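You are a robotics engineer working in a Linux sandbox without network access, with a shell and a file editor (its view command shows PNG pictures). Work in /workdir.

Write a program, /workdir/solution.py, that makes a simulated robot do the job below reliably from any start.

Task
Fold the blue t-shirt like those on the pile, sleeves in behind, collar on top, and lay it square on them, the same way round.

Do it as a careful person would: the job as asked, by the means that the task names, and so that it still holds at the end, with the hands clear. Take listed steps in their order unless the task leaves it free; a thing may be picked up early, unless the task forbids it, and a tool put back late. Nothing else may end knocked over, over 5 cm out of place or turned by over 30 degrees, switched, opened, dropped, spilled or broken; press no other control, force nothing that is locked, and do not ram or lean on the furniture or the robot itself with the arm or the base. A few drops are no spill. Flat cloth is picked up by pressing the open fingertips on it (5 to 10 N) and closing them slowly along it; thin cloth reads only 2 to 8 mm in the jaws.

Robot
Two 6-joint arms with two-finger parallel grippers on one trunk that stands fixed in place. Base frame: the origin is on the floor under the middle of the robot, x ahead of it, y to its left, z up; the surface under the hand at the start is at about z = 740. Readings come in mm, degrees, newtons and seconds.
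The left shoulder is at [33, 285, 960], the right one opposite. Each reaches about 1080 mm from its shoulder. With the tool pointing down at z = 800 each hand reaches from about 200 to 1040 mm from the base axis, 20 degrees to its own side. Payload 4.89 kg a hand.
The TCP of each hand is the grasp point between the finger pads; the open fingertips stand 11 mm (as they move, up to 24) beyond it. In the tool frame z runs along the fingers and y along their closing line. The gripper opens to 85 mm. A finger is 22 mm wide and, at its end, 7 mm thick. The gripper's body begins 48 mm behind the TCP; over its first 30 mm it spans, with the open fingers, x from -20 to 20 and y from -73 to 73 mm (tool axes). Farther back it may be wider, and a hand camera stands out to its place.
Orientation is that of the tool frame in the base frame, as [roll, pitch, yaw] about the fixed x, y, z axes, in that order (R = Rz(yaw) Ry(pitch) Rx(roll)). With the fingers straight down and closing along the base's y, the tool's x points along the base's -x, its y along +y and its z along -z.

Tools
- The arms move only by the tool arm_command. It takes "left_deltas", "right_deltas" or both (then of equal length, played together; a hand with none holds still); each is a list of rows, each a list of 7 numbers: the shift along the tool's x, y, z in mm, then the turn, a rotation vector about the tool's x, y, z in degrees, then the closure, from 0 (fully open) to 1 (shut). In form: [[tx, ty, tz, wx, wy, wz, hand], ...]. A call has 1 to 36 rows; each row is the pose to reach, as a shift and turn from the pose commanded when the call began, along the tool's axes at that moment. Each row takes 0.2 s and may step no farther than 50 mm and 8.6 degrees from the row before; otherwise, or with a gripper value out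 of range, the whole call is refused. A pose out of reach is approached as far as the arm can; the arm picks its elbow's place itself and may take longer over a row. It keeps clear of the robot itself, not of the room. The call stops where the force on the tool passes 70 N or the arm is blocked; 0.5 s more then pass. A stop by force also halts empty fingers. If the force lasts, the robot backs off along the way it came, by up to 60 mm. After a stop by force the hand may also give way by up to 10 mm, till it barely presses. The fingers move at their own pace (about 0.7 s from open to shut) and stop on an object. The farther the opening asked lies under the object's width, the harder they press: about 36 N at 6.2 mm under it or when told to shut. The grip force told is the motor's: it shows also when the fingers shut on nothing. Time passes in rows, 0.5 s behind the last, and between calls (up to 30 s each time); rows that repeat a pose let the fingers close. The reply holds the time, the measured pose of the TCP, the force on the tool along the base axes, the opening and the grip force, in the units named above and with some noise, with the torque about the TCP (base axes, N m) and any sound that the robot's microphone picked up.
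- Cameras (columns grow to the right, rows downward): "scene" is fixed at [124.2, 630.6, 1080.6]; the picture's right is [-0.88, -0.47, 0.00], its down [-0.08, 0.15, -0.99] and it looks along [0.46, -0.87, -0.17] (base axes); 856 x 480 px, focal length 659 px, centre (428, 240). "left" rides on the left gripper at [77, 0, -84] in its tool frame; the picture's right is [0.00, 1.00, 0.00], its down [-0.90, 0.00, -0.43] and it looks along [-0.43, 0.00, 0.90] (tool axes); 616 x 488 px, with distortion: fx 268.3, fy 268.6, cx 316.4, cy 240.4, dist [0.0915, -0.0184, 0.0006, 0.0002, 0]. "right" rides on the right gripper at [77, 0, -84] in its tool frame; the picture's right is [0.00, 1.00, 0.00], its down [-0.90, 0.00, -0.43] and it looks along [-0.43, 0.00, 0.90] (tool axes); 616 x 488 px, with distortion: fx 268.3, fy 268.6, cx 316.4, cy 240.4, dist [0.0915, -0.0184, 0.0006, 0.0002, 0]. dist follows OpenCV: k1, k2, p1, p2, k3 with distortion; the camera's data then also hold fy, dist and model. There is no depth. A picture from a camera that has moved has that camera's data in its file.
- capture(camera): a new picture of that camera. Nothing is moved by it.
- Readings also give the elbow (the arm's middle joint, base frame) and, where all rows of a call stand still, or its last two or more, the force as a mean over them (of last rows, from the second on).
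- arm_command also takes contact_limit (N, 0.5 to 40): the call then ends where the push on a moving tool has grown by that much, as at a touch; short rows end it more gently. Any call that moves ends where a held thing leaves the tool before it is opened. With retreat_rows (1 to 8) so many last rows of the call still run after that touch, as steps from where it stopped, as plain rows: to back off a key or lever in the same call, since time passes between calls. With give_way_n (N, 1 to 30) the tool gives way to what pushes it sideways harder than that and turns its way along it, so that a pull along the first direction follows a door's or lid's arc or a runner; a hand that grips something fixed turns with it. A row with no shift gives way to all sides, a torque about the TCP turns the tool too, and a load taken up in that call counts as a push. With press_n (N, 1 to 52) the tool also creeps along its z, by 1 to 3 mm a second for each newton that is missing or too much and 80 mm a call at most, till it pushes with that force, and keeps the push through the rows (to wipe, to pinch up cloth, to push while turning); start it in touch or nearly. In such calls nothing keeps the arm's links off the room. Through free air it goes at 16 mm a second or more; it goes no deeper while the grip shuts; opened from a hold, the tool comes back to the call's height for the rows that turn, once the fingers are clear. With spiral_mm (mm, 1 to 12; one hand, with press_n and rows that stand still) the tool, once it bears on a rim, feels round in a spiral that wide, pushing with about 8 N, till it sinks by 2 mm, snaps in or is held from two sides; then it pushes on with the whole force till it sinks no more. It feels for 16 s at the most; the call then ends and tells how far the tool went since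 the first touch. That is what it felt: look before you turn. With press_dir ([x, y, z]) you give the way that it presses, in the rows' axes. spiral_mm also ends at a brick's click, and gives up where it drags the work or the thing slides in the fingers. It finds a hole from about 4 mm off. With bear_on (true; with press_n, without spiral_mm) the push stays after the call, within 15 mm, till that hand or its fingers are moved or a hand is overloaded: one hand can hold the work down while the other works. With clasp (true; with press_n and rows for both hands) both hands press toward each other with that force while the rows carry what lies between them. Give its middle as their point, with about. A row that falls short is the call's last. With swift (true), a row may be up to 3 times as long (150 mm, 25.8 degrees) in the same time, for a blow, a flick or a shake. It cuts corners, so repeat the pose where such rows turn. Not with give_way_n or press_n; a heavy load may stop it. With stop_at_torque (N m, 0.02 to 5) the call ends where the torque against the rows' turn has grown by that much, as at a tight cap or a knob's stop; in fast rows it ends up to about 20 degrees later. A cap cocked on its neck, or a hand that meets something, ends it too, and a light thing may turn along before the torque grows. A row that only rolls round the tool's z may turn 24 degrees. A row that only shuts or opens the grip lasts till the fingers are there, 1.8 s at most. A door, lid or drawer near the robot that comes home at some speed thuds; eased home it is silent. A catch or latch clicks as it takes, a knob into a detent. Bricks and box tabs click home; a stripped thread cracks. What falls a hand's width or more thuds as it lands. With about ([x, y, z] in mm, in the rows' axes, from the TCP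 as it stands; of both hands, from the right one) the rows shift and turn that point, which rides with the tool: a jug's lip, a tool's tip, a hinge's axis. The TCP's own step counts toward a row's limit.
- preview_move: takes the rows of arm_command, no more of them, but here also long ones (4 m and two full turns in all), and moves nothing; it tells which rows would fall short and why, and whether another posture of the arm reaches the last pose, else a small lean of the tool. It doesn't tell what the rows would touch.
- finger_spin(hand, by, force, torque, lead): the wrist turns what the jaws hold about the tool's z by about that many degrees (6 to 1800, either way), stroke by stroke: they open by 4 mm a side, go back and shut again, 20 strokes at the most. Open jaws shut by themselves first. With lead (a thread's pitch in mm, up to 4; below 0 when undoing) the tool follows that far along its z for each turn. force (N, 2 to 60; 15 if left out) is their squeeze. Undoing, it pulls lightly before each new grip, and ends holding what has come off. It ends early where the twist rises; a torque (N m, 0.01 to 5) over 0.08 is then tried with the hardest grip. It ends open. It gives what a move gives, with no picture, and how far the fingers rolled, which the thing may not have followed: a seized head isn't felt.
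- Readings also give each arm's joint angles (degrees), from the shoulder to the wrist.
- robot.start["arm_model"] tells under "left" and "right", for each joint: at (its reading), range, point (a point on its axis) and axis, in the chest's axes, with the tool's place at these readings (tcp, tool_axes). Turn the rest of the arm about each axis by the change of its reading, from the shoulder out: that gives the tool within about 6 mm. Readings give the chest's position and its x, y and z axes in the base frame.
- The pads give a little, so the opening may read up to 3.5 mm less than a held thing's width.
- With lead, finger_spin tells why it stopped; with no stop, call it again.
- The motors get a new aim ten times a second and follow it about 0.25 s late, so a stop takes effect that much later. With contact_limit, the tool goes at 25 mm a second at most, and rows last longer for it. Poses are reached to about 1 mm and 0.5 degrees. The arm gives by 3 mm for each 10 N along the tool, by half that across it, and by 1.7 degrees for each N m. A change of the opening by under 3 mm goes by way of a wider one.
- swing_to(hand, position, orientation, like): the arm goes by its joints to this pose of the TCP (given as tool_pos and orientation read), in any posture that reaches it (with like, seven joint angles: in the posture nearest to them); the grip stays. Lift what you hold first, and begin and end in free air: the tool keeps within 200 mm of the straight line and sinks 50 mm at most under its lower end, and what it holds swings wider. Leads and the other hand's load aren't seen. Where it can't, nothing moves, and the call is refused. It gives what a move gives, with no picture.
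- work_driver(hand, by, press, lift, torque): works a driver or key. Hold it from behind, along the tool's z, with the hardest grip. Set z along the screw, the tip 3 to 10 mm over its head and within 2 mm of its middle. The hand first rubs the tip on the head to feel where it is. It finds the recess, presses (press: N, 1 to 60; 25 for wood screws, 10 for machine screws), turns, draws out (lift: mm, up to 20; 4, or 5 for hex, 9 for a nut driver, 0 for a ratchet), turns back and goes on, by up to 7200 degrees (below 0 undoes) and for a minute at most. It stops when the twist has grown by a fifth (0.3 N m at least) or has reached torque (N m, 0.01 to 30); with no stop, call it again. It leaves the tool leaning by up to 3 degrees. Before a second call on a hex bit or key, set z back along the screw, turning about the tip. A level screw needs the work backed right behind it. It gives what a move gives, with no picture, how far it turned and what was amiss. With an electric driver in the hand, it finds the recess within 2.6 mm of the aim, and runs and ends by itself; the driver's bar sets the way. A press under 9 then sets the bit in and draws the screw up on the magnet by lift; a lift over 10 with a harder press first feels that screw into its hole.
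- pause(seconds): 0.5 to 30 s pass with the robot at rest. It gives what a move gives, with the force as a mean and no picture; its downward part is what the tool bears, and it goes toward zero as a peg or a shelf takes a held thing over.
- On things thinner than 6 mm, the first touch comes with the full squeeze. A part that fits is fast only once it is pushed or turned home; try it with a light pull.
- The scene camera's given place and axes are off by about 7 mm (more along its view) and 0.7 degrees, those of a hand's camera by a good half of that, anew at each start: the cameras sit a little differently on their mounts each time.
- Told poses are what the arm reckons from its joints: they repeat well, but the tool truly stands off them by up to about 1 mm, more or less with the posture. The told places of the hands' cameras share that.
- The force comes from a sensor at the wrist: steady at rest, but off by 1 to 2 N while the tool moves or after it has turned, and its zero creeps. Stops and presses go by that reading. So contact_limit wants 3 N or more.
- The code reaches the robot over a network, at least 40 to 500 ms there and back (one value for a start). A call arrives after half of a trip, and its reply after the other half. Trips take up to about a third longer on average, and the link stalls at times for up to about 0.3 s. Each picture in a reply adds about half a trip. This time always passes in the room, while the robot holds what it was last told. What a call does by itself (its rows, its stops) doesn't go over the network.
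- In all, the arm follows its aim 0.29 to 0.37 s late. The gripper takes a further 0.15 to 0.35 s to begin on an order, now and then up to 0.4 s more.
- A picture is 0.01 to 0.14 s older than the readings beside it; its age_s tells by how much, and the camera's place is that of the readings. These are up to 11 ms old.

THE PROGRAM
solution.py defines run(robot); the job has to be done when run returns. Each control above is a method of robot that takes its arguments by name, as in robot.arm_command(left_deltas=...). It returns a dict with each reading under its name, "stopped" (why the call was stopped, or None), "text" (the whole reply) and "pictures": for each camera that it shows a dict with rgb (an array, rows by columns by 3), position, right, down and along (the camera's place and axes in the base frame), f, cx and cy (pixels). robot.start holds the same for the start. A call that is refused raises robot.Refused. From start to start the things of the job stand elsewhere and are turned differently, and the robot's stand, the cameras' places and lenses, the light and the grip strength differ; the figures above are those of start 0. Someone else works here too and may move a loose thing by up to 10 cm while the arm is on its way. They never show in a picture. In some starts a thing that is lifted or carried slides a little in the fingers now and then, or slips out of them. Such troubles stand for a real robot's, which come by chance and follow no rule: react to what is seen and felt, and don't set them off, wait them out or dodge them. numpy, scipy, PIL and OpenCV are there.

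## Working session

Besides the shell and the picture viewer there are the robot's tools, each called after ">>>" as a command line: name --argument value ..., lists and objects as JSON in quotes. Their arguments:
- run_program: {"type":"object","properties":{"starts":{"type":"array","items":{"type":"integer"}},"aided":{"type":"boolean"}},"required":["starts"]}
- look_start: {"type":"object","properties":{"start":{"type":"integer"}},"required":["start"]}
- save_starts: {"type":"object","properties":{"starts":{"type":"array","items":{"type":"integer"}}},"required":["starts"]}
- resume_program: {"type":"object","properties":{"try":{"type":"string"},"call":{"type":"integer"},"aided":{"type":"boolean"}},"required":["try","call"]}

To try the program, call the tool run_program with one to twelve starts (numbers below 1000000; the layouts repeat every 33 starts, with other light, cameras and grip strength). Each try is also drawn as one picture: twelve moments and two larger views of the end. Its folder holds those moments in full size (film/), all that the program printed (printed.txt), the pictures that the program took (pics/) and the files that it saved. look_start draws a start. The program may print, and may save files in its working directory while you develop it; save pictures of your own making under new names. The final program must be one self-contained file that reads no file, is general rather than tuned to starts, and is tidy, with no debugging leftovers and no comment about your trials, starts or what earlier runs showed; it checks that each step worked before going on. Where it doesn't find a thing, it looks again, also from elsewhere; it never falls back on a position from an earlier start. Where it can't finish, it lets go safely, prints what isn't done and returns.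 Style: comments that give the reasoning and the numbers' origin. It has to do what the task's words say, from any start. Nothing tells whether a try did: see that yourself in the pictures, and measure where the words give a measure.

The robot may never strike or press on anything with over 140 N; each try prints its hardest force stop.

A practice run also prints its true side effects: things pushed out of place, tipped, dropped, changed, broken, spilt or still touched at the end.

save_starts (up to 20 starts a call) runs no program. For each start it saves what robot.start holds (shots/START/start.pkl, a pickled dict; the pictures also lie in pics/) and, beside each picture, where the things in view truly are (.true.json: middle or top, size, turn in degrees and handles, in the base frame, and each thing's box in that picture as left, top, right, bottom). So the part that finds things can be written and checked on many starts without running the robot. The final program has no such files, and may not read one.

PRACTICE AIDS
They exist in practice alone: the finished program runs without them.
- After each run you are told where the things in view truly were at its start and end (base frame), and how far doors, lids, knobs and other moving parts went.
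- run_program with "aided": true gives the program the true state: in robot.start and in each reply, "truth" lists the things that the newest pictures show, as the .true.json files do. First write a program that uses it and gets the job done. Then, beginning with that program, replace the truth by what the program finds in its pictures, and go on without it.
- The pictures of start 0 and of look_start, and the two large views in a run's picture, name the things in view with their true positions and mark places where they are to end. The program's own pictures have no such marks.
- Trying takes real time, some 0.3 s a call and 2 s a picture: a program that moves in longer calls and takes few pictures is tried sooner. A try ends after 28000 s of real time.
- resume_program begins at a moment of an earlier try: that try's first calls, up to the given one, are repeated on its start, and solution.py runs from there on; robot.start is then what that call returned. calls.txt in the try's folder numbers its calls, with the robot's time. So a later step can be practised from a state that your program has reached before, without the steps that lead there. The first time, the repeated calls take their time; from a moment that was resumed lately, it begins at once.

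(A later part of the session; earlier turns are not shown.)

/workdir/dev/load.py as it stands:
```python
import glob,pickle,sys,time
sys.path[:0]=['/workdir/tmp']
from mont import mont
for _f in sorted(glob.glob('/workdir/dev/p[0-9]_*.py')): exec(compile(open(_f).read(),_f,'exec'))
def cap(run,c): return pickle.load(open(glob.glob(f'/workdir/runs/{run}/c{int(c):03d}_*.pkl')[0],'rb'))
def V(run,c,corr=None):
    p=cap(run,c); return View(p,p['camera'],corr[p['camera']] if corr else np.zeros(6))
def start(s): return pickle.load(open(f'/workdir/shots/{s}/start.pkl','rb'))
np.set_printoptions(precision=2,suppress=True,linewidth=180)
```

>>> run_program --starts '[835,868,901,934,967,827,860,893,832,856,849,848]' --aided true

```text
start 835: the program ran to its end; ended at 474 s after 200 calls; force stops 0; side effects: none; picture: runs/046_start835/film.png
truly, at the start (base frame, mm): blue t-shirt middle [780.0, -110.0, 766.0], its own corners (two of the hem, then the upper outer ends) [[798.0, -106.0, 741.0], [739.0, -76.0, 741.0], [701.0, -58.0, 745.0], [875.0, -136.0, 741.0]], the middle of its top edge [717.0, -14.0, 741.0], 23% lying open; folded blue t-shirt middle [575.0, 135.0, 792.0], turned -61.0 degrees; folded blue t-shirt middle [583.0, 128.0, 771.0], turned -60.0 degrees; folded blue t-shirt middle [583.0, 137.0, 750.0], turned -63.0 degrees
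truly, at the end (base frame, mm): blue t-shirt middle [912.0, -19.0, 747.0], its own corners (two of the hem, then the upper outer ends) [[918.0, 165.0, 780.0], [1081.0, 140.0, 747.0], [1062.0, -194.0, 757.0], [890.0, -124.0, 755.0]], the middle of its top edge [807.0, -184.0, 742.0], 67% lying open; folded blue t-shirt middle [575.0, 135.0, 792.0], turned -61.0 degrees; folded blue t-shirt middle [583.0, 128.0, 771.0], turned -60.0 degrees; folded blue t-shirt middle [583.0, 137.0, 750.0], turned -63.0 degrees
Setback: a side did not fold in straight.
Setback: time.

start 868: the program ran to its end; ended at 522 s after 247 calls; force stops 0; side effects: none; picture: runs/046_start868/film.png
truly, at the start (base frame, mm): blue t-shirt middle [780.0, -110.0, 766.0], its own corners (two of the hem, then the upper outer ends) [[798.0, -106.0, 741.0], [739.0, -76.0, 741.0], [701.0, -58.0, 745.0], [875.0, -136.0, 741.0]], the middle of its top edge [717.0, -14.0, 741.0], 23% lying open; folded blue t-shirt middle [575.0, 135.0, 792.0], turned -61.0 degrees; folded blue t-shirt middle [583.0, 128.0, 771.0], turned -60.0 degrees; folded blue t-shirt middle [583.0, 137.0, 750.0], turned -63.0 degrees
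truly, at the end (base frame, mm): blue t-shirt middle [848.0, 29.0, 746.0], its own corners (two of the hem, then the upper outer ends) [[886.0, 233.0, 779.0], [1045.0, 177.0, 745.0], [988.0, -158.0, 751.0], [822.0, -63.0, 761.0]], the middle of its top edge [734.0, -131.0, 742.0], 73% lying open; folded blue t-shirt middle [570.0, 144.0, 792.0], turned -64.0 degrees; folded blue t-shirt middle [578.0, 135.0, 771.0], turned -63.0 degrees; folded blue t-shirt middle [583.0, 138.0, 750.0], turned -63.0 degrees
Setback: the cloth is out of reach.
Setback: the cloth is out of reach.
Setback: time.

start 901: the program ran to its end; ended at 470 s after 185 calls; force stops 0; side effects: none; picture: runs/046_start901/film.png
truly, at the start (base frame, mm): blue t-shirt middle [780.0, -110.0, 766.0], its own corners (two of the hem, then the upper outer ends) [[798.0, -106.0, 741.0], [739.0, -76.0, 741.0], [701.0, -58.0, 745.0], [875.0, -136.0, 741.0]], the middle of its top edge [717.0, -14.0, 741.0], 23% lying open; folded blue t-shirt middle [575.0, 135.0, 792.0], turned -61.0 degrees; folded blue t-shirt middle [583.0, 128.0, 771.0], turned -60.0 degrees; folded blue t-shirt middle [583.0, 137.0, 750.0], turned -63.0 degrees
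truly, at the end (base frame, mm): blue t-shirt middle [859.0, -66.0, 744.0], its own corners (two of the hem, then the upper outer ends) [[773.0, 134.0, 750.0], [1063.0, 98.0, 742.0], [1054.0, -243.0, 750.0], [598.0, -84.0, 753.0]], the middle of its top edge [799.0, -248.0, 742.0], 93% lying open; folded blue t-shirt middle [575.0, 135.0, 792.0], turned -62.0 degrees; folded blue t-shirt middle [583.0, 128.0, 771.0], turned -60.0 degrees; folded blue t-shirt middle [583.0, 137.0, 750.0], turned -63.0 degrees
Setback: time.

start 934: the program ran to its end; ended at 612 s after 263 calls; force stops 0; side effects: none; picture: runs/046_start934/film.png
truly, at the start (base frame, mm): blue t-shirt middle [780.0, -110.0, 766.0], its own corners (two of the hem, then the upper outer ends) [[798.0, -106.0, 741.0], [739.0, -76.0, 741.0], [701.0, -58.0, 745.0], [875.0, -136.0, 741.0]], the middle of its top edge [717.0, -14.0, 741.0], 23% lying open; folded blue t-shirt middle [575.0, 135.0, 792.0], turned -61.0 degrees; folded blue t-shirt middle [583.0, 128.0, 771.0], turned -60.0 degrees; folded blue t-shirt middle [583.0, 137.0, 750.0], turned -63.0 degrees
truly, at the end (base frame, mm): blue t-shirt middle [563.0, 129.0, 813.0], its own corners (two of the hem, then the upper outer ends) [[597.0, 220.0, 811.0], [674.0, 61.0, 763.0], [598.0, 154.0, 807.0], [613.0, 132.0, 811.0]], the middle of its top edge [669.0, 194.0, 804.0], 32% lying open; folded blue t-shirt middle [575.0, 135.0, 792.0], turned -61.0 degrees; folded blue t-shirt middle [583.0, 128.0, 771.0], turned -60.0 degrees; folded blue t-shirt middle [583.0, 137.0, 750.0], turned -63.0 degrees
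Setback: a side did not fold in straight.

start 967: the program ran to its end; ended at 673 s after 252 calls; force stops 0; side effects: none; picture: runs/046_start967/film.png
truly, at the start (base frame, mm): blue t-shirt middle [780.0, -110.0, 766.0], its own corners (two of the hem, then the upper outer ends) [[798.0, -106.0, 741.0], [739.0, -76.0, 741.0], [701.0, -58.0, 745.0], [875.0, -136.0, 741.0]], the middle of its top edge [717.0, -14.0, 741.0], 23% lying open; folded blue t-shirt middle [575.0, 135.0, 792.0], turned -61.0 degrees; folded blue t-shirt middle [583.0, 128.0, 771.0], turned -60.0 degrees; folded blue t-shirt middle [583.0, 137.0, 750.0], turned -63.0 degrees
truly, at the end (base frame, mm): blue t-shirt middle [563.0, 131.0, 817.0], its own corners (two of the hem, then the upper outer ends) [[605.0, 209.0, 813.0], [677.0, 71.0, 805.0], [581.0, 171.0, 807.0], [628.0, 142.0, 822.0]], the middle of its top edge [668.0, 176.0, 804.0], 29% lying open; folded blue t-shirt middle [575.0, 135.0, 792.0], turned -61.0 degrees; folded blue t-shirt middle [583.0, 128.0, 771.0], turned -60.0 degrees; folded blue t-shirt middle [583.0, 137.0, 750.0], turned -63.0 degrees

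start 827: the program ran to its end; ended at 494 s after 178 calls; force stops 0; side effects: none; picture: runs/046_start827/film.png
truly, at the start (base frame, mm): blue t-shirt middle [785.0, -289.0, 766.0], its own corners (two of the hem, then the upper outer ends) [[801.0, -279.0, 741.0], [735.0, -269.0, 741.0], [693.0, -264.0, 745.0], [884.0, -284.0, 741.0]], the middle of its top edge [696.0, -217.0, 741.0], 24% lying open; folded blue t-shirt middle [607.0, -45.0, 792.0], turned -50.0 degrees; folded blue t-shirt middle [616.0, -51.0, 771.0], turned -49.0 degrees; folded blue t-shirt middle [618.0, -44.0, 750.0], turned -52.0 degrees
truly, at the end (base frame, mm): blue t-shirt middle [966.0, 142.0, 746.0], its own corners (two of the hem, then the upper outer ends) [[887.0, 189.0, 742.0], [1089.0, 381.0, 744.0], [765.0, 257.0, 750.0], [1078.0, -95.0, 750.0]], the middle of its top edge [841.0, 11.0, 742.0], 70% lying open; folded blue t-shirt middle [593.0, -44.0, 792.0], turned -52.0 degrees; folded blue t-shirt middle [603.0, -51.0, 771.0], turned -51.0 degrees; folded blue t-shirt middle [606.0, -45.0, 750.0], turned -54.0 degrees
Setback: a side did not fold in straight.
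Setback: time.

start 860: the program ran to its end; ended at 493 s after 189 calls; force stops 0; side effects: none; picture: runs/046_start860/film.png
truly, at the start (base frame, mm): blue t-shirt middle [785.0, -289.0, 766.0], its own corners (two of the hem, then the upper outer ends) [[801.0, -279.0, 741.0], [735.0, -269.0, 741.0], [693.0, -264.0, 745.0], [884.0, -284.0, 741.0]], the middle of its top edge [696.0, -217.0, 741.0], 24% lying open; folded blue t-shirt middle [607.0, -45.0, 792.0], turned -50.0 degrees; folded blue t-shirt middle [616.0, -51.0, 771.0], turned -49.0 degrees; folded blue t-shirt middle [618.0, -44.0, 750.0], turned -52.0 degrees
truly, at the end (base frame, mm): blue t-shirt middle [598.0, -53.0, 819.0], its own corners (two of the hem, then the upper outer ends) [[634.0, 0.0, 811.0], [685.0, -20.0, 807.0], [596.0, 1.0, 822.0], [654.0, -53.0, 832.0]], the middle of its top edge [693.0, 23.0, 804.0], 27% lying open; folded blue t-shirt middle [607.0, -45.0, 792.0], turned -50.0 degrees; folded blue t-shirt middle [616.0, -51.0, 771.0], turned -49.0 degrees; folded blue t-shirt middle [618.0, -44.0, 750.0], turned -52.0 degrees

start 893: the program ran to its end; ended at 596 s after 223 calls; force stops 0; side effects: none; picture: runs/046_start893/film.png
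truly, at the start (base frame, mm): blue t-shirt middle [785.0, -289.0, 766.0], its own corners (two of the hem, then the upper outer ends) [[801.0, -279.0, 741.0], [735.0, -269.0, 741.0], [693.0, -264.0, 745.0], [884.0, -284.0, 741.0]], the middle of its top edge [696.0, -217.0, 741.0], 24% lying open; folded blue t-shirt middle [607.0, -45.0, 792.0], turned -50.0 degrees; folded blue t-shirt middle [616.0, -51.0, 771.0], turned -49.0 degrees; folded blue t-shirt middle [618.0, -44.0, 750.0], turned -52.0 degrees
truly, at the end (base frame, mm): blue t-shirt middle [596.0, -58.0, 816.0], its own corners (two of the hem, then the upper outer ends) [[602.0, 37.0, 807.0], [703.0, -66.0, 813.0], [611.0, 12.0, 819.0], [653.0, -52.0, 814.0]], the middle of its top edge [687.0, 16.0, 804.0], 30% lying open; folded blue t-shirt middle [607.0, -45.0, 792.0], turned -50.0 degrees; folded blue t-shirt middle [616.0, -51.0, 771.0], turned -49.0 degrees; folded blue t-shirt middle [618.0, -44.0, 750.0], turned -52.0 degrees

start 832: the program ran to its end; ended at 397 s after 167 calls; force stops 0; side effects: none; picture: runs/046_start832/film.png
truly, at the start (base frame, mm): blue t-shirt middle [666.0, -31.0, 766.0], its own corners (two of the hem, then the upper outer ends) [[682.0, -20.0, 741.0], [616.0, -13.0, 741.0], [574.0, -9.0, 745.0], [765.0, -22.0, 741.0]], the middle of its top edge [574.0, 38.0, 741.0], 24% lying open; folded blue t-shirt middle [508.0, 252.0, 792.0], turned -38.0 degrees; folded blue t-shirt middle [513.0, 255.0, 771.0], turned -37.0 degrees; folded blue t-shirt middle [513.0, 263.0, 750.0], turned -40.0 degrees
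truly, at the end (base frame, mm): blue t-shirt middle [499.0, 244.0, 816.0], its own corners (two of the hem, then the upper outer ends) [[481.0, 345.0, 811.0], [574.0, 252.0, 805.0], [506.0, 321.0, 813.0], [568.0, 243.0, 821.0]], the middle of its top edge [583.0, 346.0, 793.0], 31% lying open; folded blue t-shirt middle [508.0, 251.0, 792.0], turned -38.0 degrees; folded blue t-shirt middle [513.0, 255.0, 771.0], turned -37.0 degrees; folded blue t-shirt middle [513.0, 263.0, 750.0], turned -40.0 degrees

start 856: the program ran to its end; ended at 347 s after 141 calls; force stops 0; side effects: none; picture: runs/046_start856/film.png
truly, at the start (base frame, mm): blue t-shirt middle [756.0, -18.0, 766.0], its own corners (two of the hem, then the upper outer ends) [[774.0, -25.0, 741.0], [741.0, 33.0, 741.0], [719.0, 69.0, 745.0], [820.0, -93.0, 741.0]], the middle of its top edge [758.0, 97.0, 741.0], 24% lying open; folded blue t-shirt middle [851.0, 276.0, 792.0], turned -97.0 degrees; folded blue t-shirt middle [854.0, 264.0, 771.0], turned -96.0 degrees; folded blue t-shirt middle [860.0, 267.0, 750.0], turned -99.0 degrees
truly, at the end (base frame, mm): blue t-shirt middle [842.0, 276.0, 819.0], its own corners (two of the hem, then the upper outer ends) [[923.0, 313.0, 810.0], [906.0, 242.0, 811.0], [880.0, 262.0, 824.0], [892.0, 230.0, 837.0]], the middle of its top edge [963.0, 257.0, 804.0], 28% lying open; folded blue t-shirt middle [851.0, 276.0, 792.0], turned -97.0 degrees; folded blue t-shirt middle [854.0, 264.0, 771.0], turned -96.0 degrees; folded blue t-shirt middle [860.0, 267.0, 750.0], turned -99.0 degrees

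start 849: the program ran to its end; ended at 373 s after 166 calls; force stops 0; side effects: none; picture: runs/046_start849/film.png
truly, at the start (base frame, mm): blue t-shirt middle [473.0, -185.0, 766.0], its own corners (two of the hem, then the upper outer ends) [[492.0, -185.0, 741.0], [441.0, -142.0, 741.0], [409.0, -115.0, 745.0], [559.0, -233.0, 741.0]], the middle of its top edge [435.0, -76.0, 741.0], 24% lying open; folded blue t-shirt middle [538.0, 64.0, 792.0], turned -72.0 degrees; folded blue t-shirt middle [544.0, 58.0, 771.0], turned -71.0 degrees; folded blue t-shirt middle [548.0, 68.0, 750.0], turned -74.0 degrees; touch-up case middle [685.0, -645.0, 755.0], turned -90.0 degrees; shoe brush middle [575.0, -795.0, 757.0], turned 2.0 degrees
truly, at the end (base frame, mm): blue t-shirt middle [518.0, 52.0, 817.0], its own corners (two of the hem, then the upper outer ends) [[597.0, 84.0, 816.0], [616.0, 44.0, 809.0], [538.0, 121.0, 820.0], [551.0, 42.0, 821.0]], the middle of its top edge [623.0, 86.0, 804.0], 26% lying open; folded blue t-shirt middle [538.0, 64.0, 792.0], turned -72.0 degrees; folded blue t-shirt middle [544.0, 58.0, 771.0], turned -71.0 degrees; folded blue t-shirt middle [548.0, 68.0, 750.0], turned -74.0 degrees; touch-up case middle [685.0, -645.0, 755.0], turned -90.0 degrees; shoe brush middle [575.0, -795.0, 757.0], turned 2.0 degrees

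start 848: the program ran to its end; ended at 512 s after 219 calls; force stops 0; side effects: none; picture: runs/046_start848/film.png
truly, at the start (base frame, mm): blue t-shirt middle [602.0, -131.0, 766.0], its own corners (two of the hem, then the upper outer ends) [[619.0, -139.0, 741.0], [592.0, -78.0, 741.0], [575.0, -40.0, 745.0], [659.0, -212.0, 741.0]], the middle of its top edge [615.0, -17.0, 741.0], 24% lying open; folded blue t-shirt middle [565.0, 200.0, 792.0], turned -95.0 degrees; folded blue t-shirt middle [568.0, 190.0, 771.0], turned -94.0 degrees; folded blue t-shirt middle [573.0, 193.0, 750.0], turned -97.0 degrees
truly, at the end (base frame, mm): blue t-shirt middle [552.0, 202.0, 815.0], its own corners (two of the hem, then the upper outer ends) [[620.0, 296.0, 812.0], [630.0, 138.0, 814.0], [599.0, 233.0, 807.0], [593.0, 176.0, 813.0]], the middle of its top edge [677.0, 180.0, 804.0], 31% lying open; folded blue t-shirt middle [565.0, 200.0, 792.0], turned -95.0 degrees; folded blue t-shirt middle [568.0, 190.0, 771.0], turned -94.0 degrees; folded blue t-shirt middle [573.0, 193.0, 750.0], turned -97.0 degrees
```

```bash
cd /workdir; cat dev/old44/p[0-9]_*.py > solution.py; for n in 835 868 901 934 967 827 860 893 832 856 849 848; do echo "== $n $(grep -h '^#spot' runs/046_start$n/log.txt | cut -c1-30 | tr '\n' ' ') $(grep -h '^#hold' runs/046_start$n/log.txt | awk '{printf "%s:%d ", substr($2,1,6), $3}')"; grep -h '^#tuck \|^#final\|^#corners\|^#! faults' runs/046_start$n/log.txt | cut -c1-150; done; cat tmp/seq.py
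```

```text
== 835 #spot [796, -218] 250.0 cpu 38  open_o:15 lay_by:57 spread:3 spread:50 lay_by:75 spread:84 spread:6 lay_by:58 fold_s:2 
== 868 #spot [793, -215] 250.0 cpu 33  open_o:18 lay_by:53 spread:6 spread:51 lay_by:73 spread:68 lay_by:65 fold_s:1 attemp:0 lay_by:35 fold_s:1 attemp:0 
== 901 #spot [764, -281] 250.0 cpu 74  open_o:12 lay_by:114 spread:4 spread:30 lay_by:56 lay_by:36 spread:3 lay_by:56 spread:42 
== 934 #spot [824, -296] 260.0 cpu 64  open_o:12 lay_by:58 spread:4 fold_s:3 attemp:0 fold_s:30 open_o:77 lay_by:73 fold_s:3 attemp:0 fold_s:31 fold_h:43 attemp:13 
#tuck 245 -38 jut 23 ([[67, -62, 814], [-112, -59, 765]], 837.0)
#tuck 253 -36 jut 21 ([[66, -63, 812], [-110, -54, 763]], 837.0)
#! faults ['cloth sticks out by over 15 mm']
#final [2, 1] ang 1.2 [196, 223] h 91 full 0.94 print 1809 [6, 27] {'top_z': 836.0}
#corners [[65, -63], [-112, -53], [7, -31], [-20, -34]] [7, -113]
== 967 #spot [795, -214] 250.0 cpu 37  open_o:19 lay_by:59 spread:4 lay_by:73 spread:60 lay_by:58 spread:4 fold_s:1 attemp:0 fold_s:32 bring_:1 fold_h:53 attemp:34 
#tuck 242 -61 jut 10 ([[52, -64, 814], [-104, -65, 804]], 837.0)
#! faults []
#final [3, 6] ang 1.4 [194, 219] h 91 full 0.91 print 2130 [-3, 28] {'top_z': 837.0}
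#corners [[51, -66], [-105, -62], [29, -26], [-19, -53]] [-8, -105]
== 827 #spot [733, -111] 120.0 cpu 50  open_o:16 lay_by:29 lay_by:22 spread:4 fold_s:8 attemp:1 fold_s:31 open_o:65 lay_by:51 open_o:99 
== 860 #spot [1030, -429] 320.0 cpu 5  open_o:24 lay_by:87 spread:5 spread:58 fold_s:4 attemp:3 fold_s:11 bring_:21 fold_h:33 attemp:12 
#! faults []
#final [3, 0] ang 3.5 [179, 229] h 85 full 0.92 print 1480 [3, 29] {'top_z': 841.0}
#corners [[19, -52], [-29, -78], [44, -24], [-35, -33]] [-2, -112]
== 893 #spot [1028, -433] 320.0 cpu 6  open_o:24 lay_by:85 lay_by:71 spread:9 lay_by:70 fold_s:3 attemp:10 fold_s:24 bring_:37 fold_h:31 attemp:9 
#tuck 205 -41 jut 10 ([[67, -50, 807], [-77, -61, 813]], 840.0)
#tuck 213 -42 jut 10 ([[67, -50, 807], [-77, -61, 813]], 840.0)
#! faults []
#final [-2, 8] ang 2.2 [199, 230] h 91 full 0.88 print 1907 [-4, 30] {'top_z': 840.0}
#corners [[67, -51], [-77, -61], [42, -42], [-34, -32]] [-4, -102]
== 832 #spot [630, -215] 230.0 cpu 4.  open_o:8 lay_by:16 fold_s:1 attemp:0 fold_s:20 bring_:1 fold_h:29 attemp:13 
#tuck 149 -38 jut 9 ([[80, -59, 812], [-50, -42, 805]], 842.0)
#tuck 157 -42 jut 10 ([[80, -59, 811], [-50, -42, 805]], 842.0)
#! faults []
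#final [3, 2] ang -1.5 [189, 237] h 91 full 0.90 print 1981 [0, 19] {'top_z': 842.0}
#corners [[80, -59], [-50, -42], [46, -55], [-51, -31]] [0, -122]
== 856 #spot [884, -328] 280.0 cpu 29  open_o:10 lay_by:48 spread:2 fold_s:1 attemp:0 fold_s:15 fold_h:23 attemp:64 
#! faults []
#final [3, 5] ang 1.3 [180, 221] h 91 full 0.92 print 1569 [6, 26] {'top_z': 846.0}
#corners [[47, -69], [-25, -61], [-8, -33], [-39, -48]] [-3, -116]
== 849 #spot [769, -477] 290.0 cpu 1.  open_o:9 lay_by:9 lay_by:23 spread:3 fold_s:0 fold_s:4 bring_:1 fold_h:6 attemp:4 
#! faults []
#final [-7, 11] ang -0.0 [179, 215] h 88 full 0.94 print 1393 [5, 36] {'top_z': 837.0}
#corners [[-1, -65], [-45, -70], [53, -21], [-26, -8]] [-7, -90]
== 848 #spot [702, -393] 270.0 cpu 1.  open_o:3 lay_by:5 spread:1 lay_by:12 spread:2 lay_by:3 spread:1 fold_s:0 fold_s:1 bring_:1 fold_h:5 attemp:7 
#tuck 201 -18 jut 14 ([[103, -47, 805], [-57, -71, 814]], 838.0)
#tuck 209 -19 jut 12 ([[102, -49, 812], [-57, -72, 814]], 838.0)
#! faults []
#final [5, 4] ang 0.0 [203, 233] h 91 full 0.90 print 1843 [-5, 21] {'top_z': 838.0}
#corners [[100, -49], [-57, -72], [35, -33], [-22, -32]] [-11, -115]
"""seq.py out px cols picks run_startN...: the looks of runs in the shirt's own axes (picks: python slice/indices or f for the final view)"""
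exec(open('/workdir/dev/load.py').read())
import json,os
px,cols=int(sys.argv[2]),int(sys.argv[3]); picks=sys.argv[4].split(',')
class Q:
    def __init__(s,A,c,half): t=np.linspace(-half,half,px); s.c,s.half=np.array(c),half; s.xy=A.world(np.stack(np.meshgrid(-t+c[0],t+c[1]),-1))
    def px(s,uv): return np.rint(((np.array(uv)-s.c)*[-1,1]/s.half+1)/2*(px-1)).astype('i4')
ims=[];L=[]
for r in sys.argv[5:]:
    d=f'/workdir/runs/{r}/'; corr=pickle.load(open(d+'corr.pk','rb')); S=sorted(glob.glob(d+'s[0-9]*.pk')); n=int(r.split('start')[1]); tag=''.join(l[2:].strip() for l in open(d+'log.txt') if l.startswith('#V'))
    for k in picks:
        try:
            if k=='s':
                im=pickle.load(open(sorted(glob.glob(d+'c*scene.pkl'))[-1],'rb')); v=View(im,'scene'); t=max([t for f in glob.glob(f'/workdir/shots/{n%33}/pics/*.true.json') for t in json.load(open(f))['things'] if t['name'].startswith('folded')],key=lambda t:t['centre'][2]); u,w=v.pixels(np.array(t['centre'],float)); h=int(170*659/np.linalg.norm(v.position-t['centre'])); im=cv2.resize(cv2.getRectSubPix(v.rgb,(2*h,2*h),(float(u),float(w))),(px,px))
            elif k[0]=='f':
                t=max([t for f in glob.glob(f'/workdir/shots/{n%33}/pics/*.true.json') for t in json.load(open(f))['things'] if t['name'].startswith('folded')],key=lambda t:t['centre'][2])
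                c=int(sorted(glob.glob(d+'c*t.pkl'))[-4+int(k[1:] or 0)].split('/')[-1][1:4]); q=Q(Axes(t['centre'][:2],t['yaw']+90),(0,0),170); im=V(r,c,corr).from_above(q,80)[0].copy()
                for g,col in((0,(255,0,0)),(15,(255,255,0))): cv2.polylines(im,[q.px(np.array([(1,1),(1,-1),(-1,-1),(-1,1)])*[94.5+g,114.5+g])],True,col,1)
            else:
                f=S[int(k)]; s=pickle.load(open(f,'rb')); c=int(f.split('/')[-1][1:4]); A=Axes(s['origin'],s['collar']); l=A.local(s['outline']); q=Q(A,(l.min(0)+l.max(0))/2,max(np.ptp(l,axis=0).max()/2+20,170)); im=V(r,c-1,corr).from_above(q,6)[0].copy()
                for u in(-92,0,92):
                    for v in range(0,420,15): cv2.circle(im,tuple(q.px((u,v))),0,(255,0,0))
                for v in(0,222,405):
                    for u in range(-150,150,15): cv2.circle(im,tuple(q.px((u,v))),0,(255,0,0))
            g=np.percentile(im[...,2],90); im=(np.clip(im/g,0,1.05)**2*228).astype('u1')
        except IndexError: im=np.zeros((px,px,3),'u1')
        ims.append(im[...,::-1].copy()); L.append(f'{n} {tag}' if k==picks[0] else '')
cv2.imwrite(sys.argv[1],mont(ims,cols,1,L))
```

```bash
cd /workdir/tmp; rm -f a.png; python3 seq.py a.png 235 8 -2,-1,f0,f1 046_start{934,967,860,893,832,856,849,848,835,868}; grep -h "^#why\|^#! " ../runs/046_start868/log.txt | cut -c1-200 | head; grep -h "^#shirt\|^#wr\|^#lay" ../runs/046_start835/log.txt | cut -c1-170
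```

```text
#why 7 over pinch [('left', 'reach', 13)] gap 300 [[1032, 97, 830, 102, 12, -59], [989, -222, 830, 54, 9, 13]]
#why 8 down pinch [('left', 'reach', 19)] gap 299 [[1032, 97, 750, 102, 12, -59], [989, -222, 743, 54, 9, 13]]
#! the cloth is out of reach
#why 8 down pinch [('left', 'reach', 2)] gap 307 [[1029, 174, 750, 103, 14, -58], [987, -150, 744, 55, 11, 16]]
#! the cloth is out of reach
#! time
#wr 38.2
#shirt 23 [634, -79] 199.7 spread 0.228 misfit 0.0 flaw 302 False L [73, 174, 202] W [[-45, 157], [-37, 161], [24, 155]]
#lay none False
#wr 27.7
#shirt 37 [1062, 38] 39.6 spread 0.842 misfit 0.0 flaw 57 False L [427, 428, 424] W [[-117, 123], [-206, 174], [-198, 166], [-146, 152], [-137, 139]]
#lay B False
#wr 48.1
#shirt 56 [833, -216] 253.4 spread 0.898 misfit 0.0 flaw 42 False L [421, 425, 430] W [[-150, 167], [-240, 239], [-203, 197], [-143, 140], [-122, 134]]
#wr 16.5
#shirt 73 [808, -203] 256.4 spread 0.916 misfit 0.0 flaw 27 False L [420, 416, 415] W [[-151, 167], [-234, 240], [-195, 196], [-145, 155], [-146, 146]]
#wr 11.3
#shirt 93 [836, -213] 254.8 spread 0.951 misfit 0.0 flaw 30 False L [418, 424, 429] W [[-167, 175], [-245, 251], [-201, 162], [-153, 152], [-149, 148]]
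#lay A False
#wr 33.6
#shirt 113 [830, -178] 255.5 spread 0.862 misfit 0.0 flaw 49 False L [415, 413, 405] W [[-178, 93], [-245, 209], [-172, 204], [-156, 157], [-136, 172]]
#wr 17.8
#shirt 135 [824, -191] 247.7 spread 0.948 misfit 0.0 flaw 40 False L [419, 425, 431] W [[-170, 174], [-239, 249], [-161, 168], [-159, 159], [-156, 147]]
#wr 19.8
#shirt 155 [806, -166] 249.3 spread 0.939 misfit 0.0 flaw 34 False L [431, 433, 431] W [[-164, 176], [-235, 241], [-172, 159], [-157, 155], [-144, 156]]
#lay B False
#wr 9.9
#shirt 175 [808, -215] 251.0 spread 0.989 misfit 0.0 flaw 28 False L [430, 432, 434] W [[-175, 175], [-253, 238], [-212, 163], [-162, 158], [-150, 155]]
#shirt 196 [802, -206] 249.8 spread 0.686 misfit 0.0 flaw 116 False L [392, 433, 427] W [[-89, 179], [-85, 240], [-80, 165], [-71, 157], [-47, 154]]
```

View /workdir/tmp/a.png

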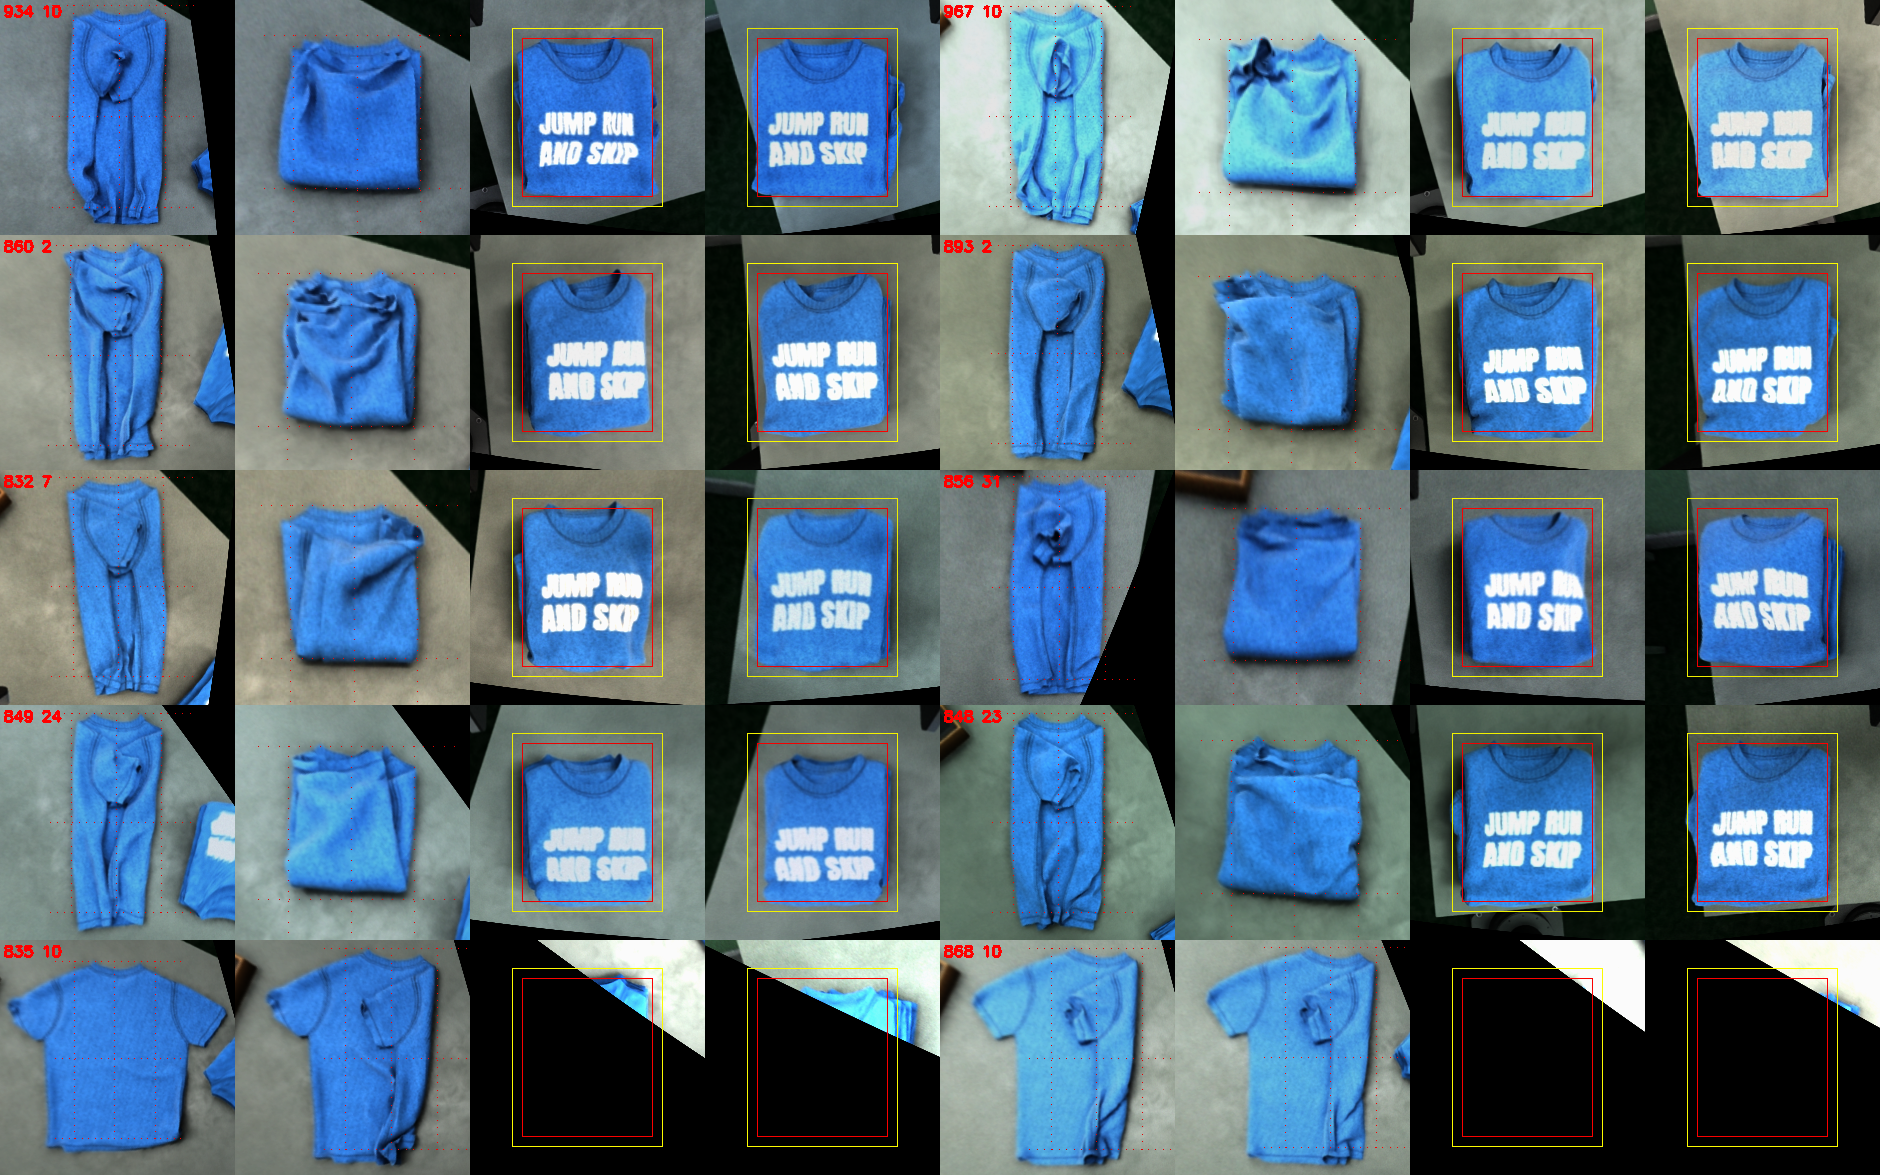

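```bash
cd /workdir/dev; cp old44/p[0-9]_*.py .; cat p[0-9]_*.py > ../solution.py; cd ..; cmp solution.py runs/045_start717/solution.py && echo same
```

```text
same
```

>>> run_program --starts '[795]'

```text
start 795: the program ran to its end; ended at 268 s after 129 calls; force stops 0; side effects: none; picture: runs/047_start795/film.png
truly, at the start (base frame, mm): blue t-shirt middle [517.0, 12.0, 766.0], its own corners (two of the hem, then the upper outer ends) [[534.0, 3.0, 741.0], [508.0, 65.0, 741.0], [491.0, 103.0, 745.0], [573.0, -69.0, 741.0]], the middle of its top edge [531.0, 126.0, 741.0], 24% lying open; folded blue t-shirt middle [591.0, 350.0, 792.0], turned -94.0 degrees; folded blue t-shirt middle [594.0, 340.0, 771.0], turned -93.0 degrees; folded blue t-shirt middle [600.0, 344.0, 750.0], turned -96.0 degrees; touch-up case middle [785.0, -395.0, 755.0], turned -90.0 degrees
truly, at the end (base frame, mm): blue t-shirt middle [571.0, 346.0, 819.0], its own corners (two of the hem, then the upper outer ends) [[650.0, 357.0, 814.0], [617.0, 295.0, 813.0], [637.0, 384.0, 817.0], [612.0, 295.0, 836.0]], the middle of its top edge [694.0, 328.0, 804.0], 27% lying open; folded blue t-shirt middle [591.0, 350.0, 792.0], turned -94.0 degrees; folded blue t-shirt middle [600.0, 344.0, 750.0], turned -96.0 degrees; touch-up case middle [785.0, -395.0, 755.0], turned -90.0 degrees
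The shirt lies folded on the pile.
```

>>> run_program --starts '[796,797,798,799,800,801,802,803,804,805,806]'

```text
start 796: the program ran to its end; ended at 520 s after 248 calls; force stops 0; side effects: none; picture: runs/048_start796/film.png
truly, at the start (base frame, mm): blue t-shirt middle [478.0, -126.0, 766.0], its own corners (two of the hem, then the upper outer ends) [[496.0, -130.0, 741.0], [456.0, -77.0, 741.0], [430.0, -44.0, 745.0], [552.0, -192.0, 741.0]], the middle of its top edge [465.0, -12.0, 741.0], 24% lying open; folded blue t-shirt middle [462.0, 179.0, 792.0], turned -95.0 degrees; folded blue t-shirt middle [465.0, 169.0, 771.0], turned -93.0 degrees; folded blue t-shirt middle [471.0, 173.0, 750.0], turned -96.0 degrees; touch-up case middle [735.0, -545.0, 755.0], turned -90.0 degrees; shoe brush middle [625.0, -695.0, 757.0], turned 2.0 degrees
truly, at the end (base frame, mm): blue t-shirt middle [455.0, 176.0, 815.0], its own corners (two of the hem, then the upper outer ends) [[529.0, 210.0, 809.0], [537.0, 139.0, 809.0], [497.0, 213.0, 814.0], [502.0, 141.0, 818.0]], the middle of its top edge [574.0, 163.0, 803.0], 29% lying open; folded blue t-shirt middle [462.0, 179.0, 792.0], turned -95.0 degrees; folded blue t-shirt middle [471.0, 173.0, 750.0], turned -96.0 degrees; touch-up case middle [735.0, -546.0, 755.0], turned -90.0 degrees
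Setback: the pile of folded shirts is not to be seen.
Setback: a side did not fold in straight.
The shirt lies folded on the pile.

start 797: the program ran to its end; ended at 386 s after 163 calls; force stops 0; side effects: none; picture: runs/048_start797/film.png
truly, at the start (base frame, mm): blue t-shirt middle [486.0, -219.0, 766.0], its own corners (two of the hem, then the upper outer ends) [[504.0, -224.0, 741.0], [465.0, -170.0, 741.0], [439.0, -137.0, 745.0], [559.0, -285.0, 741.0]], the middle of its top edge [473.0, -105.0, 741.0], 24% lying open; folded blue t-shirt middle [539.0, 84.0, 792.0], turned -107.0 degrees; folded blue t-shirt middle [539.0, 73.0, 771.0], turned -106.0 degrees; folded blue t-shirt middle [546.0, 79.0, 750.0], turned -109.0 degrees; touch-up case middle [685.0, -645.0, 755.0], turned -90.0 degrees; shoe brush middle [575.0, -795.0, 757.0], turned 2.0 degrees; cream jar middle [685.0, -802.0, 758.0], turned -90.0 degrees
truly, at the end (base frame, mm): blue t-shirt middle [523.0, 88.0, 816.0], its own corners (two of the hem, then the upper outer ends) [[605.0, 108.0, 808.0], [581.0, 43.0, 817.0], [582.0, 112.0, 814.0], [558.0, 48.0, 817.0]], the middle of its top edge [642.0, 51.0, 804.0], 28% lying open; folded blue t-shirt middle [539.0, 84.0, 792.0], turned -107.0 degrees; folded blue t-shirt middle [539.0, 73.0, 771.0], turned -106.0 degrees; folded blue t-shirt middle [546.0, 79.0, 750.0], turned -109.0 degrees; touch-up case middle [685.0, -645.0, 755.0], turned -90.0 degrees; shoe brush middle [575.0, -795.0, 757.0], turned 2.0 degrees; cream jar middle [685.0, -802.0, 758.0], turned -90.0 degrees
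The shirt lies folded on the pile.

start 798: the program ran to its end; ended at 367 s after 162 calls; force stops 0; side effects: none; picture: runs/048_start798/film.png
truly, at the start (base frame, mm): blue t-shirt middle [558.0, -231.0, 766.0], its own corners (two of the hem, then the upper outer ends) [[576.0, -237.0, 741.0], [541.0, -180.0, 741.0], [518.0, -145.0, 745.0], [625.0, -303.0, 741.0]], the middle of its top edge [555.0, -116.0, 741.0], 24% lying open; folded blue t-shirt middle [512.0, 73.0, 792.0], turned -86.0 degrees; folded blue t-shirt middle [519.0, 70.0, 771.0], turned -85.0 degrees; touch-up case middle [785.0, -645.0, 755.0], turned -90.0 degrees; shoe brush middle [675.0, -795.0, 757.0], turned 2.0 degrees
truly, at the end (base frame, mm): blue t-shirt middle [502.0, 72.0, 816.0], its own corners (two of the hem, then the upper outer ends) [[579.0, 122.0, 812.0], [572.0, 52.0, 809.0], [531.0, 125.0, 819.0], [566.0, 50.0, 816.0]], the middle of its top edge [626.0, 56.0, 804.0], 28% lying open; folded blue t-shirt middle [512.0, 73.0, 792.0], turned -86.0 degrees; folded blue t-shirt middle [519.0, 70.0, 771.0], turned -85.0 degrees; folded blue t-shirt middle [524.0, 75.0, 750.0], turned -88.0 degrees; touch-up case middle [785.0, -645.0, 755.0], turned -90.0 degrees; shoe brush middle [675.0, -795.0, 757.0], turned 2.0 degrees
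The shirt lies folded on the pile.

start 799: the program ran to its end; ended at 484 s after 171 calls; force stops 0; side effects: none; picture: runs/048_start799/film.png
truly, at the start (base frame, mm): blue t-shirt middle [666.0, -31.0, 766.0], its own corners (two of the hem, then the upper outer ends) [[682.0, -20.0, 741.0], [616.0, -13.0, 741.0], [574.0, -9.0, 745.0], [765.0, -22.0, 741.0]], the middle of its top edge [574.0, 38.0, 741.0], 24% lying open; folded blue t-shirt middle [508.0, 252.0, 792.0], turned -38.0 degrees; folded blue t-shirt middle [513.0, 255.0, 771.0], turned -37.0 degrees; folded blue t-shirt middle [513.0, 263.0, 750.0], turned -40.0 degrees
truly, at the end (base frame, mm): blue t-shirt middle [500.0, 245.0, 817.0], its own corners (two of the hem, then the upper outer ends) [[500.0, 328.0, 815.0], [537.0, 276.0, 805.0], [514.0, 312.0, 810.0], [546.0, 257.0, 827.0]], the middle of its top edge [580.0, 348.0, 795.0], 30% lying open; folded blue t-shirt middle [508.0, 251.0, 792.0], turned -38.0 degrees; folded blue t-shirt middle [513.0, 255.0, 771.0], turned -37.0 degrees; folded blue t-shirt middle [513.0, 263.0, 750.0], turned -40.0 degrees
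The shirt lies folded on the pile.

start 800: the program ran to its end; ended at 388 s after 160 calls; force stops 0; side effects: none; picture: runs/048_start800/film.png
truly, at the start (base frame, mm): blue t-shirt middle [501.0, -63.0, 766.0], its own corners (two of the hem, then the upper outer ends) [[518.0, -72.0, 741.0], [494.0, -10.0, 741.0], [478.0, 29.0, 745.0], [555.0, -146.0, 741.0]], the middle of its top edge [519.0, 50.0, 741.0], 24% lying open; folded blue t-shirt middle [567.0, 228.0, 792.0], turned -93.0 degrees; folded blue t-shirt middle [570.0, 219.0, 771.0], turned -92.0 degrees; folded blue t-shirt middle [575.0, 223.0, 750.0], turned -95.0 degrees; touch-up case middle [735.0, -495.0, 755.0], turned -90.0 degrees
truly, at the end (base frame, mm): blue t-shirt middle [553.0, 224.0, 816.0], its own corners (two of the hem, then the upper outer ends) [[628.0, 264.0, 808.0], [617.0, 162.0, 811.0], [594.0, 264.0, 817.0], [591.0, 186.0, 816.0]], the middle of its top edge [680.0, 223.0, 804.0], 29% lying open; folded blue t-shirt middle [566.0, 228.0, 792.0], turned -93.0 degrees; folded blue t-shirt middle [570.0, 219.0, 771.0], turned -92.0 degrees; folded blue t-shirt middle [575.0, 223.0, 750.0], turned -95.0 degrees; touch-up case middle [735.0, -495.0, 755.0], turned -90.0 degrees
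The shirt lies folded on the pile.

start 801: the program ran to its end; ended at 354 s after 143 calls; force stops 0; side effects: none; picture: runs/048_start801/film.png
truly, at the start (base frame, mm): blue t-shirt middle [660.0, -90.0, 766.0], its own corners (two of the hem, then the upper outer ends) [[677.0, -97.0, 741.0], [646.0, -39.0, 741.0], [625.0, -2.0, 745.0], [723.0, -166.0, 741.0]], the middle of its top edge [663.0, 25.0, 741.0], 24% lying open; folded blue t-shirt middle [668.0, 249.0, 792.0], turned -95.0 degrees; folded blue t-shirt middle [671.0, 239.0, 771.0], turned -94.0 degrees; folded blue t-shirt middle [677.0, 242.0, 750.0], turned -97.0 degrees; touch-up case middle [885.0, -495.0, 755.0], turned -90.0 degrees; shoe brush middle [775.0, -645.0, 757.0], turned 2.0 degrees
truly, at the end (base frame, mm): blue t-shirt middle [657.0, 249.0, 816.0], its own corners (two of the hem, then the upper outer ends) [[730.0, 301.0, 816.0], [722.0, 201.0, 819.0], [696.0, 272.0, 818.0], [694.0, 217.0, 815.0]], the middle of its top edge [779.0, 229.0, 803.0], 30% lying open; folded blue t-shirt middle [668.0, 249.0, 792.0], turned -95.0 degrees; folded blue t-shirt middle [671.0, 239.0, 771.0], turned -94.0 degrees; folded blue t-shirt middle [677.0, 242.0, 750.0], turned -97.0 degrees; touch-up case middle [885.0, -495.0, 755.0], turned -90.0 degrees; shoe brush middle [775.0, -645.0, 757.0], turned 2.0 degrees
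The shirt lies folded on the pile.

start 802: the program ran to its end; ended at 905 s after 344 calls; force stops 0; side effects: none; picture: runs/048_start802/film.png
truly, at the start (base frame, mm): blue t-shirt middle [780.0, -110.0, 766.0], its own corners (two of the hem, then the upper outer ends) [[798.0, -106.0, 741.0], [739.0, -76.0, 741.0], [701.0, -58.0, 745.0], [875.0, -136.0, 741.0]], the middle of its top edge [717.0, -14.0, 741.0], 23% lying open; folded blue t-shirt middle [575.0, 135.0, 792.0], turned -61.0 degrees; folded blue t-shirt middle [583.0, 128.0, 771.0], turned -60.0 degrees; folded blue t-shirt middle [583.0, 137.0, 750.0], turned -63.0 degrees
truly, at the end (base frame, mm): blue t-shirt middle [869.0, -111.0, 748.0], its own corners (two of the hem, then the upper outer ends) [[717.0, -302.0, 739.0], [910.0, -291.0, 742.0], [1015.0, -38.0, 742.0], [824.0, -28.0, 746.0]], the middle of its top edge [942.0, 64.0, 742.0], 63% lying open; folded blue t-shirt middle [574.0, 135.0, 792.0], turned -61.0 degrees; folded blue t-shirt middle [583.0, 128.0, 771.0], turned -60.0 degrees; folded blue t-shirt middle [583.0, 137.0, 750.0], turned -63.0 degrees
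Setback: cloth sticks out by over 15 mm.
Setback: the cloth is out of reach.
Setback: the cloth is out of reach.
Setback: the cloth is out of reach.
Setback: the cloth is out of reach.
Not done: the shirt is not folded and stacked.

start 803: the program ran to its end; ended at 301 s after 142 calls; force stops 0; side effects: none; picture: runs/048_start803/film.png
truly, at the start (base frame, mm): blue t-shirt middle [367.0, -36.0, 766.0], its own corners (two of the hem, then the upper outer ends) [[386.0, -37.0, 741.0], [338.0, 8.0, 741.0], [306.0, 36.0, 745.0], [452.0, -88.0, 741.0]], the middle of its top edge [334.0, 74.0, 741.0], 24% lying open; folded blue t-shirt middle [381.0, 264.0, 792.0], turned -83.0 degrees; folded blue t-shirt middle [387.0, 263.0, 771.0], turned -82.0 degrees; folded blue t-shirt middle [392.0, 268.0, 750.0], turned -85.0 degrees; touch-up case middle [635.0, -445.0, 755.0], turned -90.0 degrees; cream jar middle [635.0, -602.0, 758.0], turned -90.0 degrees; shoe brush middle [525.0, -595.0, 757.0], turned 2.0 degrees
truly, at the end (base frame, mm): blue t-shirt middle [367.0, 266.0, 817.0], its own corners (two of the hem, then the upper outer ends) [[438.0, 315.0, 811.0], [444.0, 234.0, 814.0], [399.0, 308.0, 820.0], [417.0, 257.0, 821.0]], the middle of its top edge [486.0, 290.0, 804.0], 28% lying open; folded blue t-shirt middle [381.0, 264.0, 792.0], turned -83.0 degrees; folded blue t-shirt middle [387.0, 263.0, 771.0], turned -82.0 degrees; folded blue t-shirt middle [392.0, 268.0, 750.0], turned -85.0 degrees; touch-up case middle [635.0, -445.0, 755.0], turned -90.0 degrees; cream jar middle [635.0, -602.0, 758.0], turned -90.0 degrees; shoe brush middle [525.0, -595.0, 757.0], turned 2.0 degrees
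The shirt lies folded on the pile.

start 804: the program ran to its end; ended at 343 s after 162 calls; force stops 0; side effects: none; picture: runs/048_start804/film.png
truly, at the start (base frame, mm): blue t-shirt middle [484.0, -65.0, 766.0], its own corners (two of the hem, then the upper outer ends) [[503.0, -63.0, 741.0], [449.0, -25.0, 741.0], [414.0, -1.0, 745.0], [574.0, -105.0, 741.0]], the middle of its top edge [437.0, 40.0, 741.0], 24% lying open; folded blue t-shirt middle [454.0, 257.0, 792.0], turned -90.0 degrees; folded blue t-shirt middle [460.0, 251.0, 771.0], turned -89.0 degrees; folded blue t-shirt middle [463.0, 255.0, 750.0], turned -92.0 degrees; touch-up case middle [685.0, -495.0, 755.0], turned -90.0 degrees; shoe brush middle [575.0, -645.0, 757.0], turned 2.0 degrees
truly, at the end (base frame, mm): blue t-shirt middle [440.0, 260.0, 814.0], its own corners (two of the hem, then the upper outer ends) [[521.0, 304.0, 808.0], [518.0, 240.0, 814.0], [482.0, 291.0, 818.0], [494.0, 230.0, 812.0]], the middle of its top edge [559.0, 259.0, 804.0], 30% lying open; folded blue t-shirt middle [454.0, 257.0, 792.0], turned -90.0 degrees; folded blue t-shirt middle [460.0, 251.0, 771.0], turned -89.0 degrees; folded blue t-shirt middle [463.0, 255.0, 750.0], turned -92.0 degrees; touch-up case middle [685.0, -495.0, 755.0], turned -90.0 degrees; shoe brush middle [575.0, -645.0, 757.0], turned 2.0 degrees
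The shirt lies folded on the pile.

start 805: the program ran to its end; ended at 330 s after 132 calls; force stops 0; side effects: none; picture: runs/048_start805/film.png
truly, at the start (base frame, mm): blue t-shirt middle [385.0, -196.0, 766.0], its own corners (two of the hem, then the upper outer ends) [[402.0, -204.0, 741.0], [376.0, -143.0, 741.0], [359.0, -105.0, 745.0], [441.0, -277.0, 741.0]], the middle of its top edge [399.0, -82.0, 741.0], 24% lying open; folded blue t-shirt middle [393.0, 146.0, 792.0], turned -89.0 degrees; folded blue t-shirt middle [399.0, 141.0, 771.0], turned -88.0 degrees; folded blue t-shirt middle [403.0, 145.0, 750.0], turned -90.0 degrees; touch-up case middle [635.0, -595.0, 755.0], turned -90.0 degrees; shoe brush middle [525.0, -745.0, 757.0], turned 2.0 degrees
truly, at the end (base frame, mm): blue t-shirt middle [375.0, 145.0, 816.0], its own corners (two of the hem, then the upper outer ends) [[444.0, 210.0, 808.0], [446.0, 100.0, 804.0], [411.0, 146.0, 814.0], [417.0, 114.0, 815.0]], the middle of its top edge [505.0, 157.0, 803.0], 30% lying open; folded blue t-shirt middle [393.0, 146.0, 792.0], turned -89.0 degrees; folded blue t-shirt middle [399.0, 141.0, 771.0], turned -88.0 degrees; folded blue t-shirt middle [403.0, 145.0, 750.0], turned -90.0 degrees; touch-up case middle [635.0, -595.0, 755.0], turned -90.0 degrees; shoe brush middle [525.0, -745.0, 757.0], turned 2.0 degrees
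The shirt lies folded on the pile.

start 806: the program ran to its end; ended at 841 s after 387 calls; force stops 0; side effects: none; picture: runs/048_start806/film.png
truly, at the start (base frame, mm): blue t-shirt middle [394.0, -306.0, 766.0], its own corners (two of the hem, then the upper outer ends) [[411.0, -313.0, 741.0], [379.0, -255.0, 741.0], [359.0, -218.0, 745.0], [457.0, -382.0, 741.0]], the middle of its top edge [397.0, -191.0, 741.0], 24% lying open; folded blue t-shirt middle [411.0, 0.0, 792.0], turned -97.0 degrees; folded blue t-shirt middle [413.0, -13.0, 771.0], turned -96.0 degrees; folded blue t-shirt middle [419.0, -9.0, 750.0], turned -99.0 degrees
truly, at the end (base frame, mm): blue t-shirt middle [399.0, -2.0, 818.0], its own corners (two of the hem, then the upper outer ends) [[475.0, 51.0, 811.0], [456.0, -79.0, 814.0], [439.0, 29.0, 810.0], [435.0, -49.0, 826.0]], the middle of its top edge [521.0, -21.0, 804.0], 29% lying open; folded blue t-shirt middle [411.0, 0.0, 792.0], turned -97.0 degrees; folded blue t-shirt middle [413.0, -13.0, 771.0], turned -96.0 degrees; folded blue t-shirt middle [419.0, -9.0, 750.0], turned -99.0 degrees
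Setback: the hem did not fold up to the pile's size.
The shirt lies folded on the pile.
```

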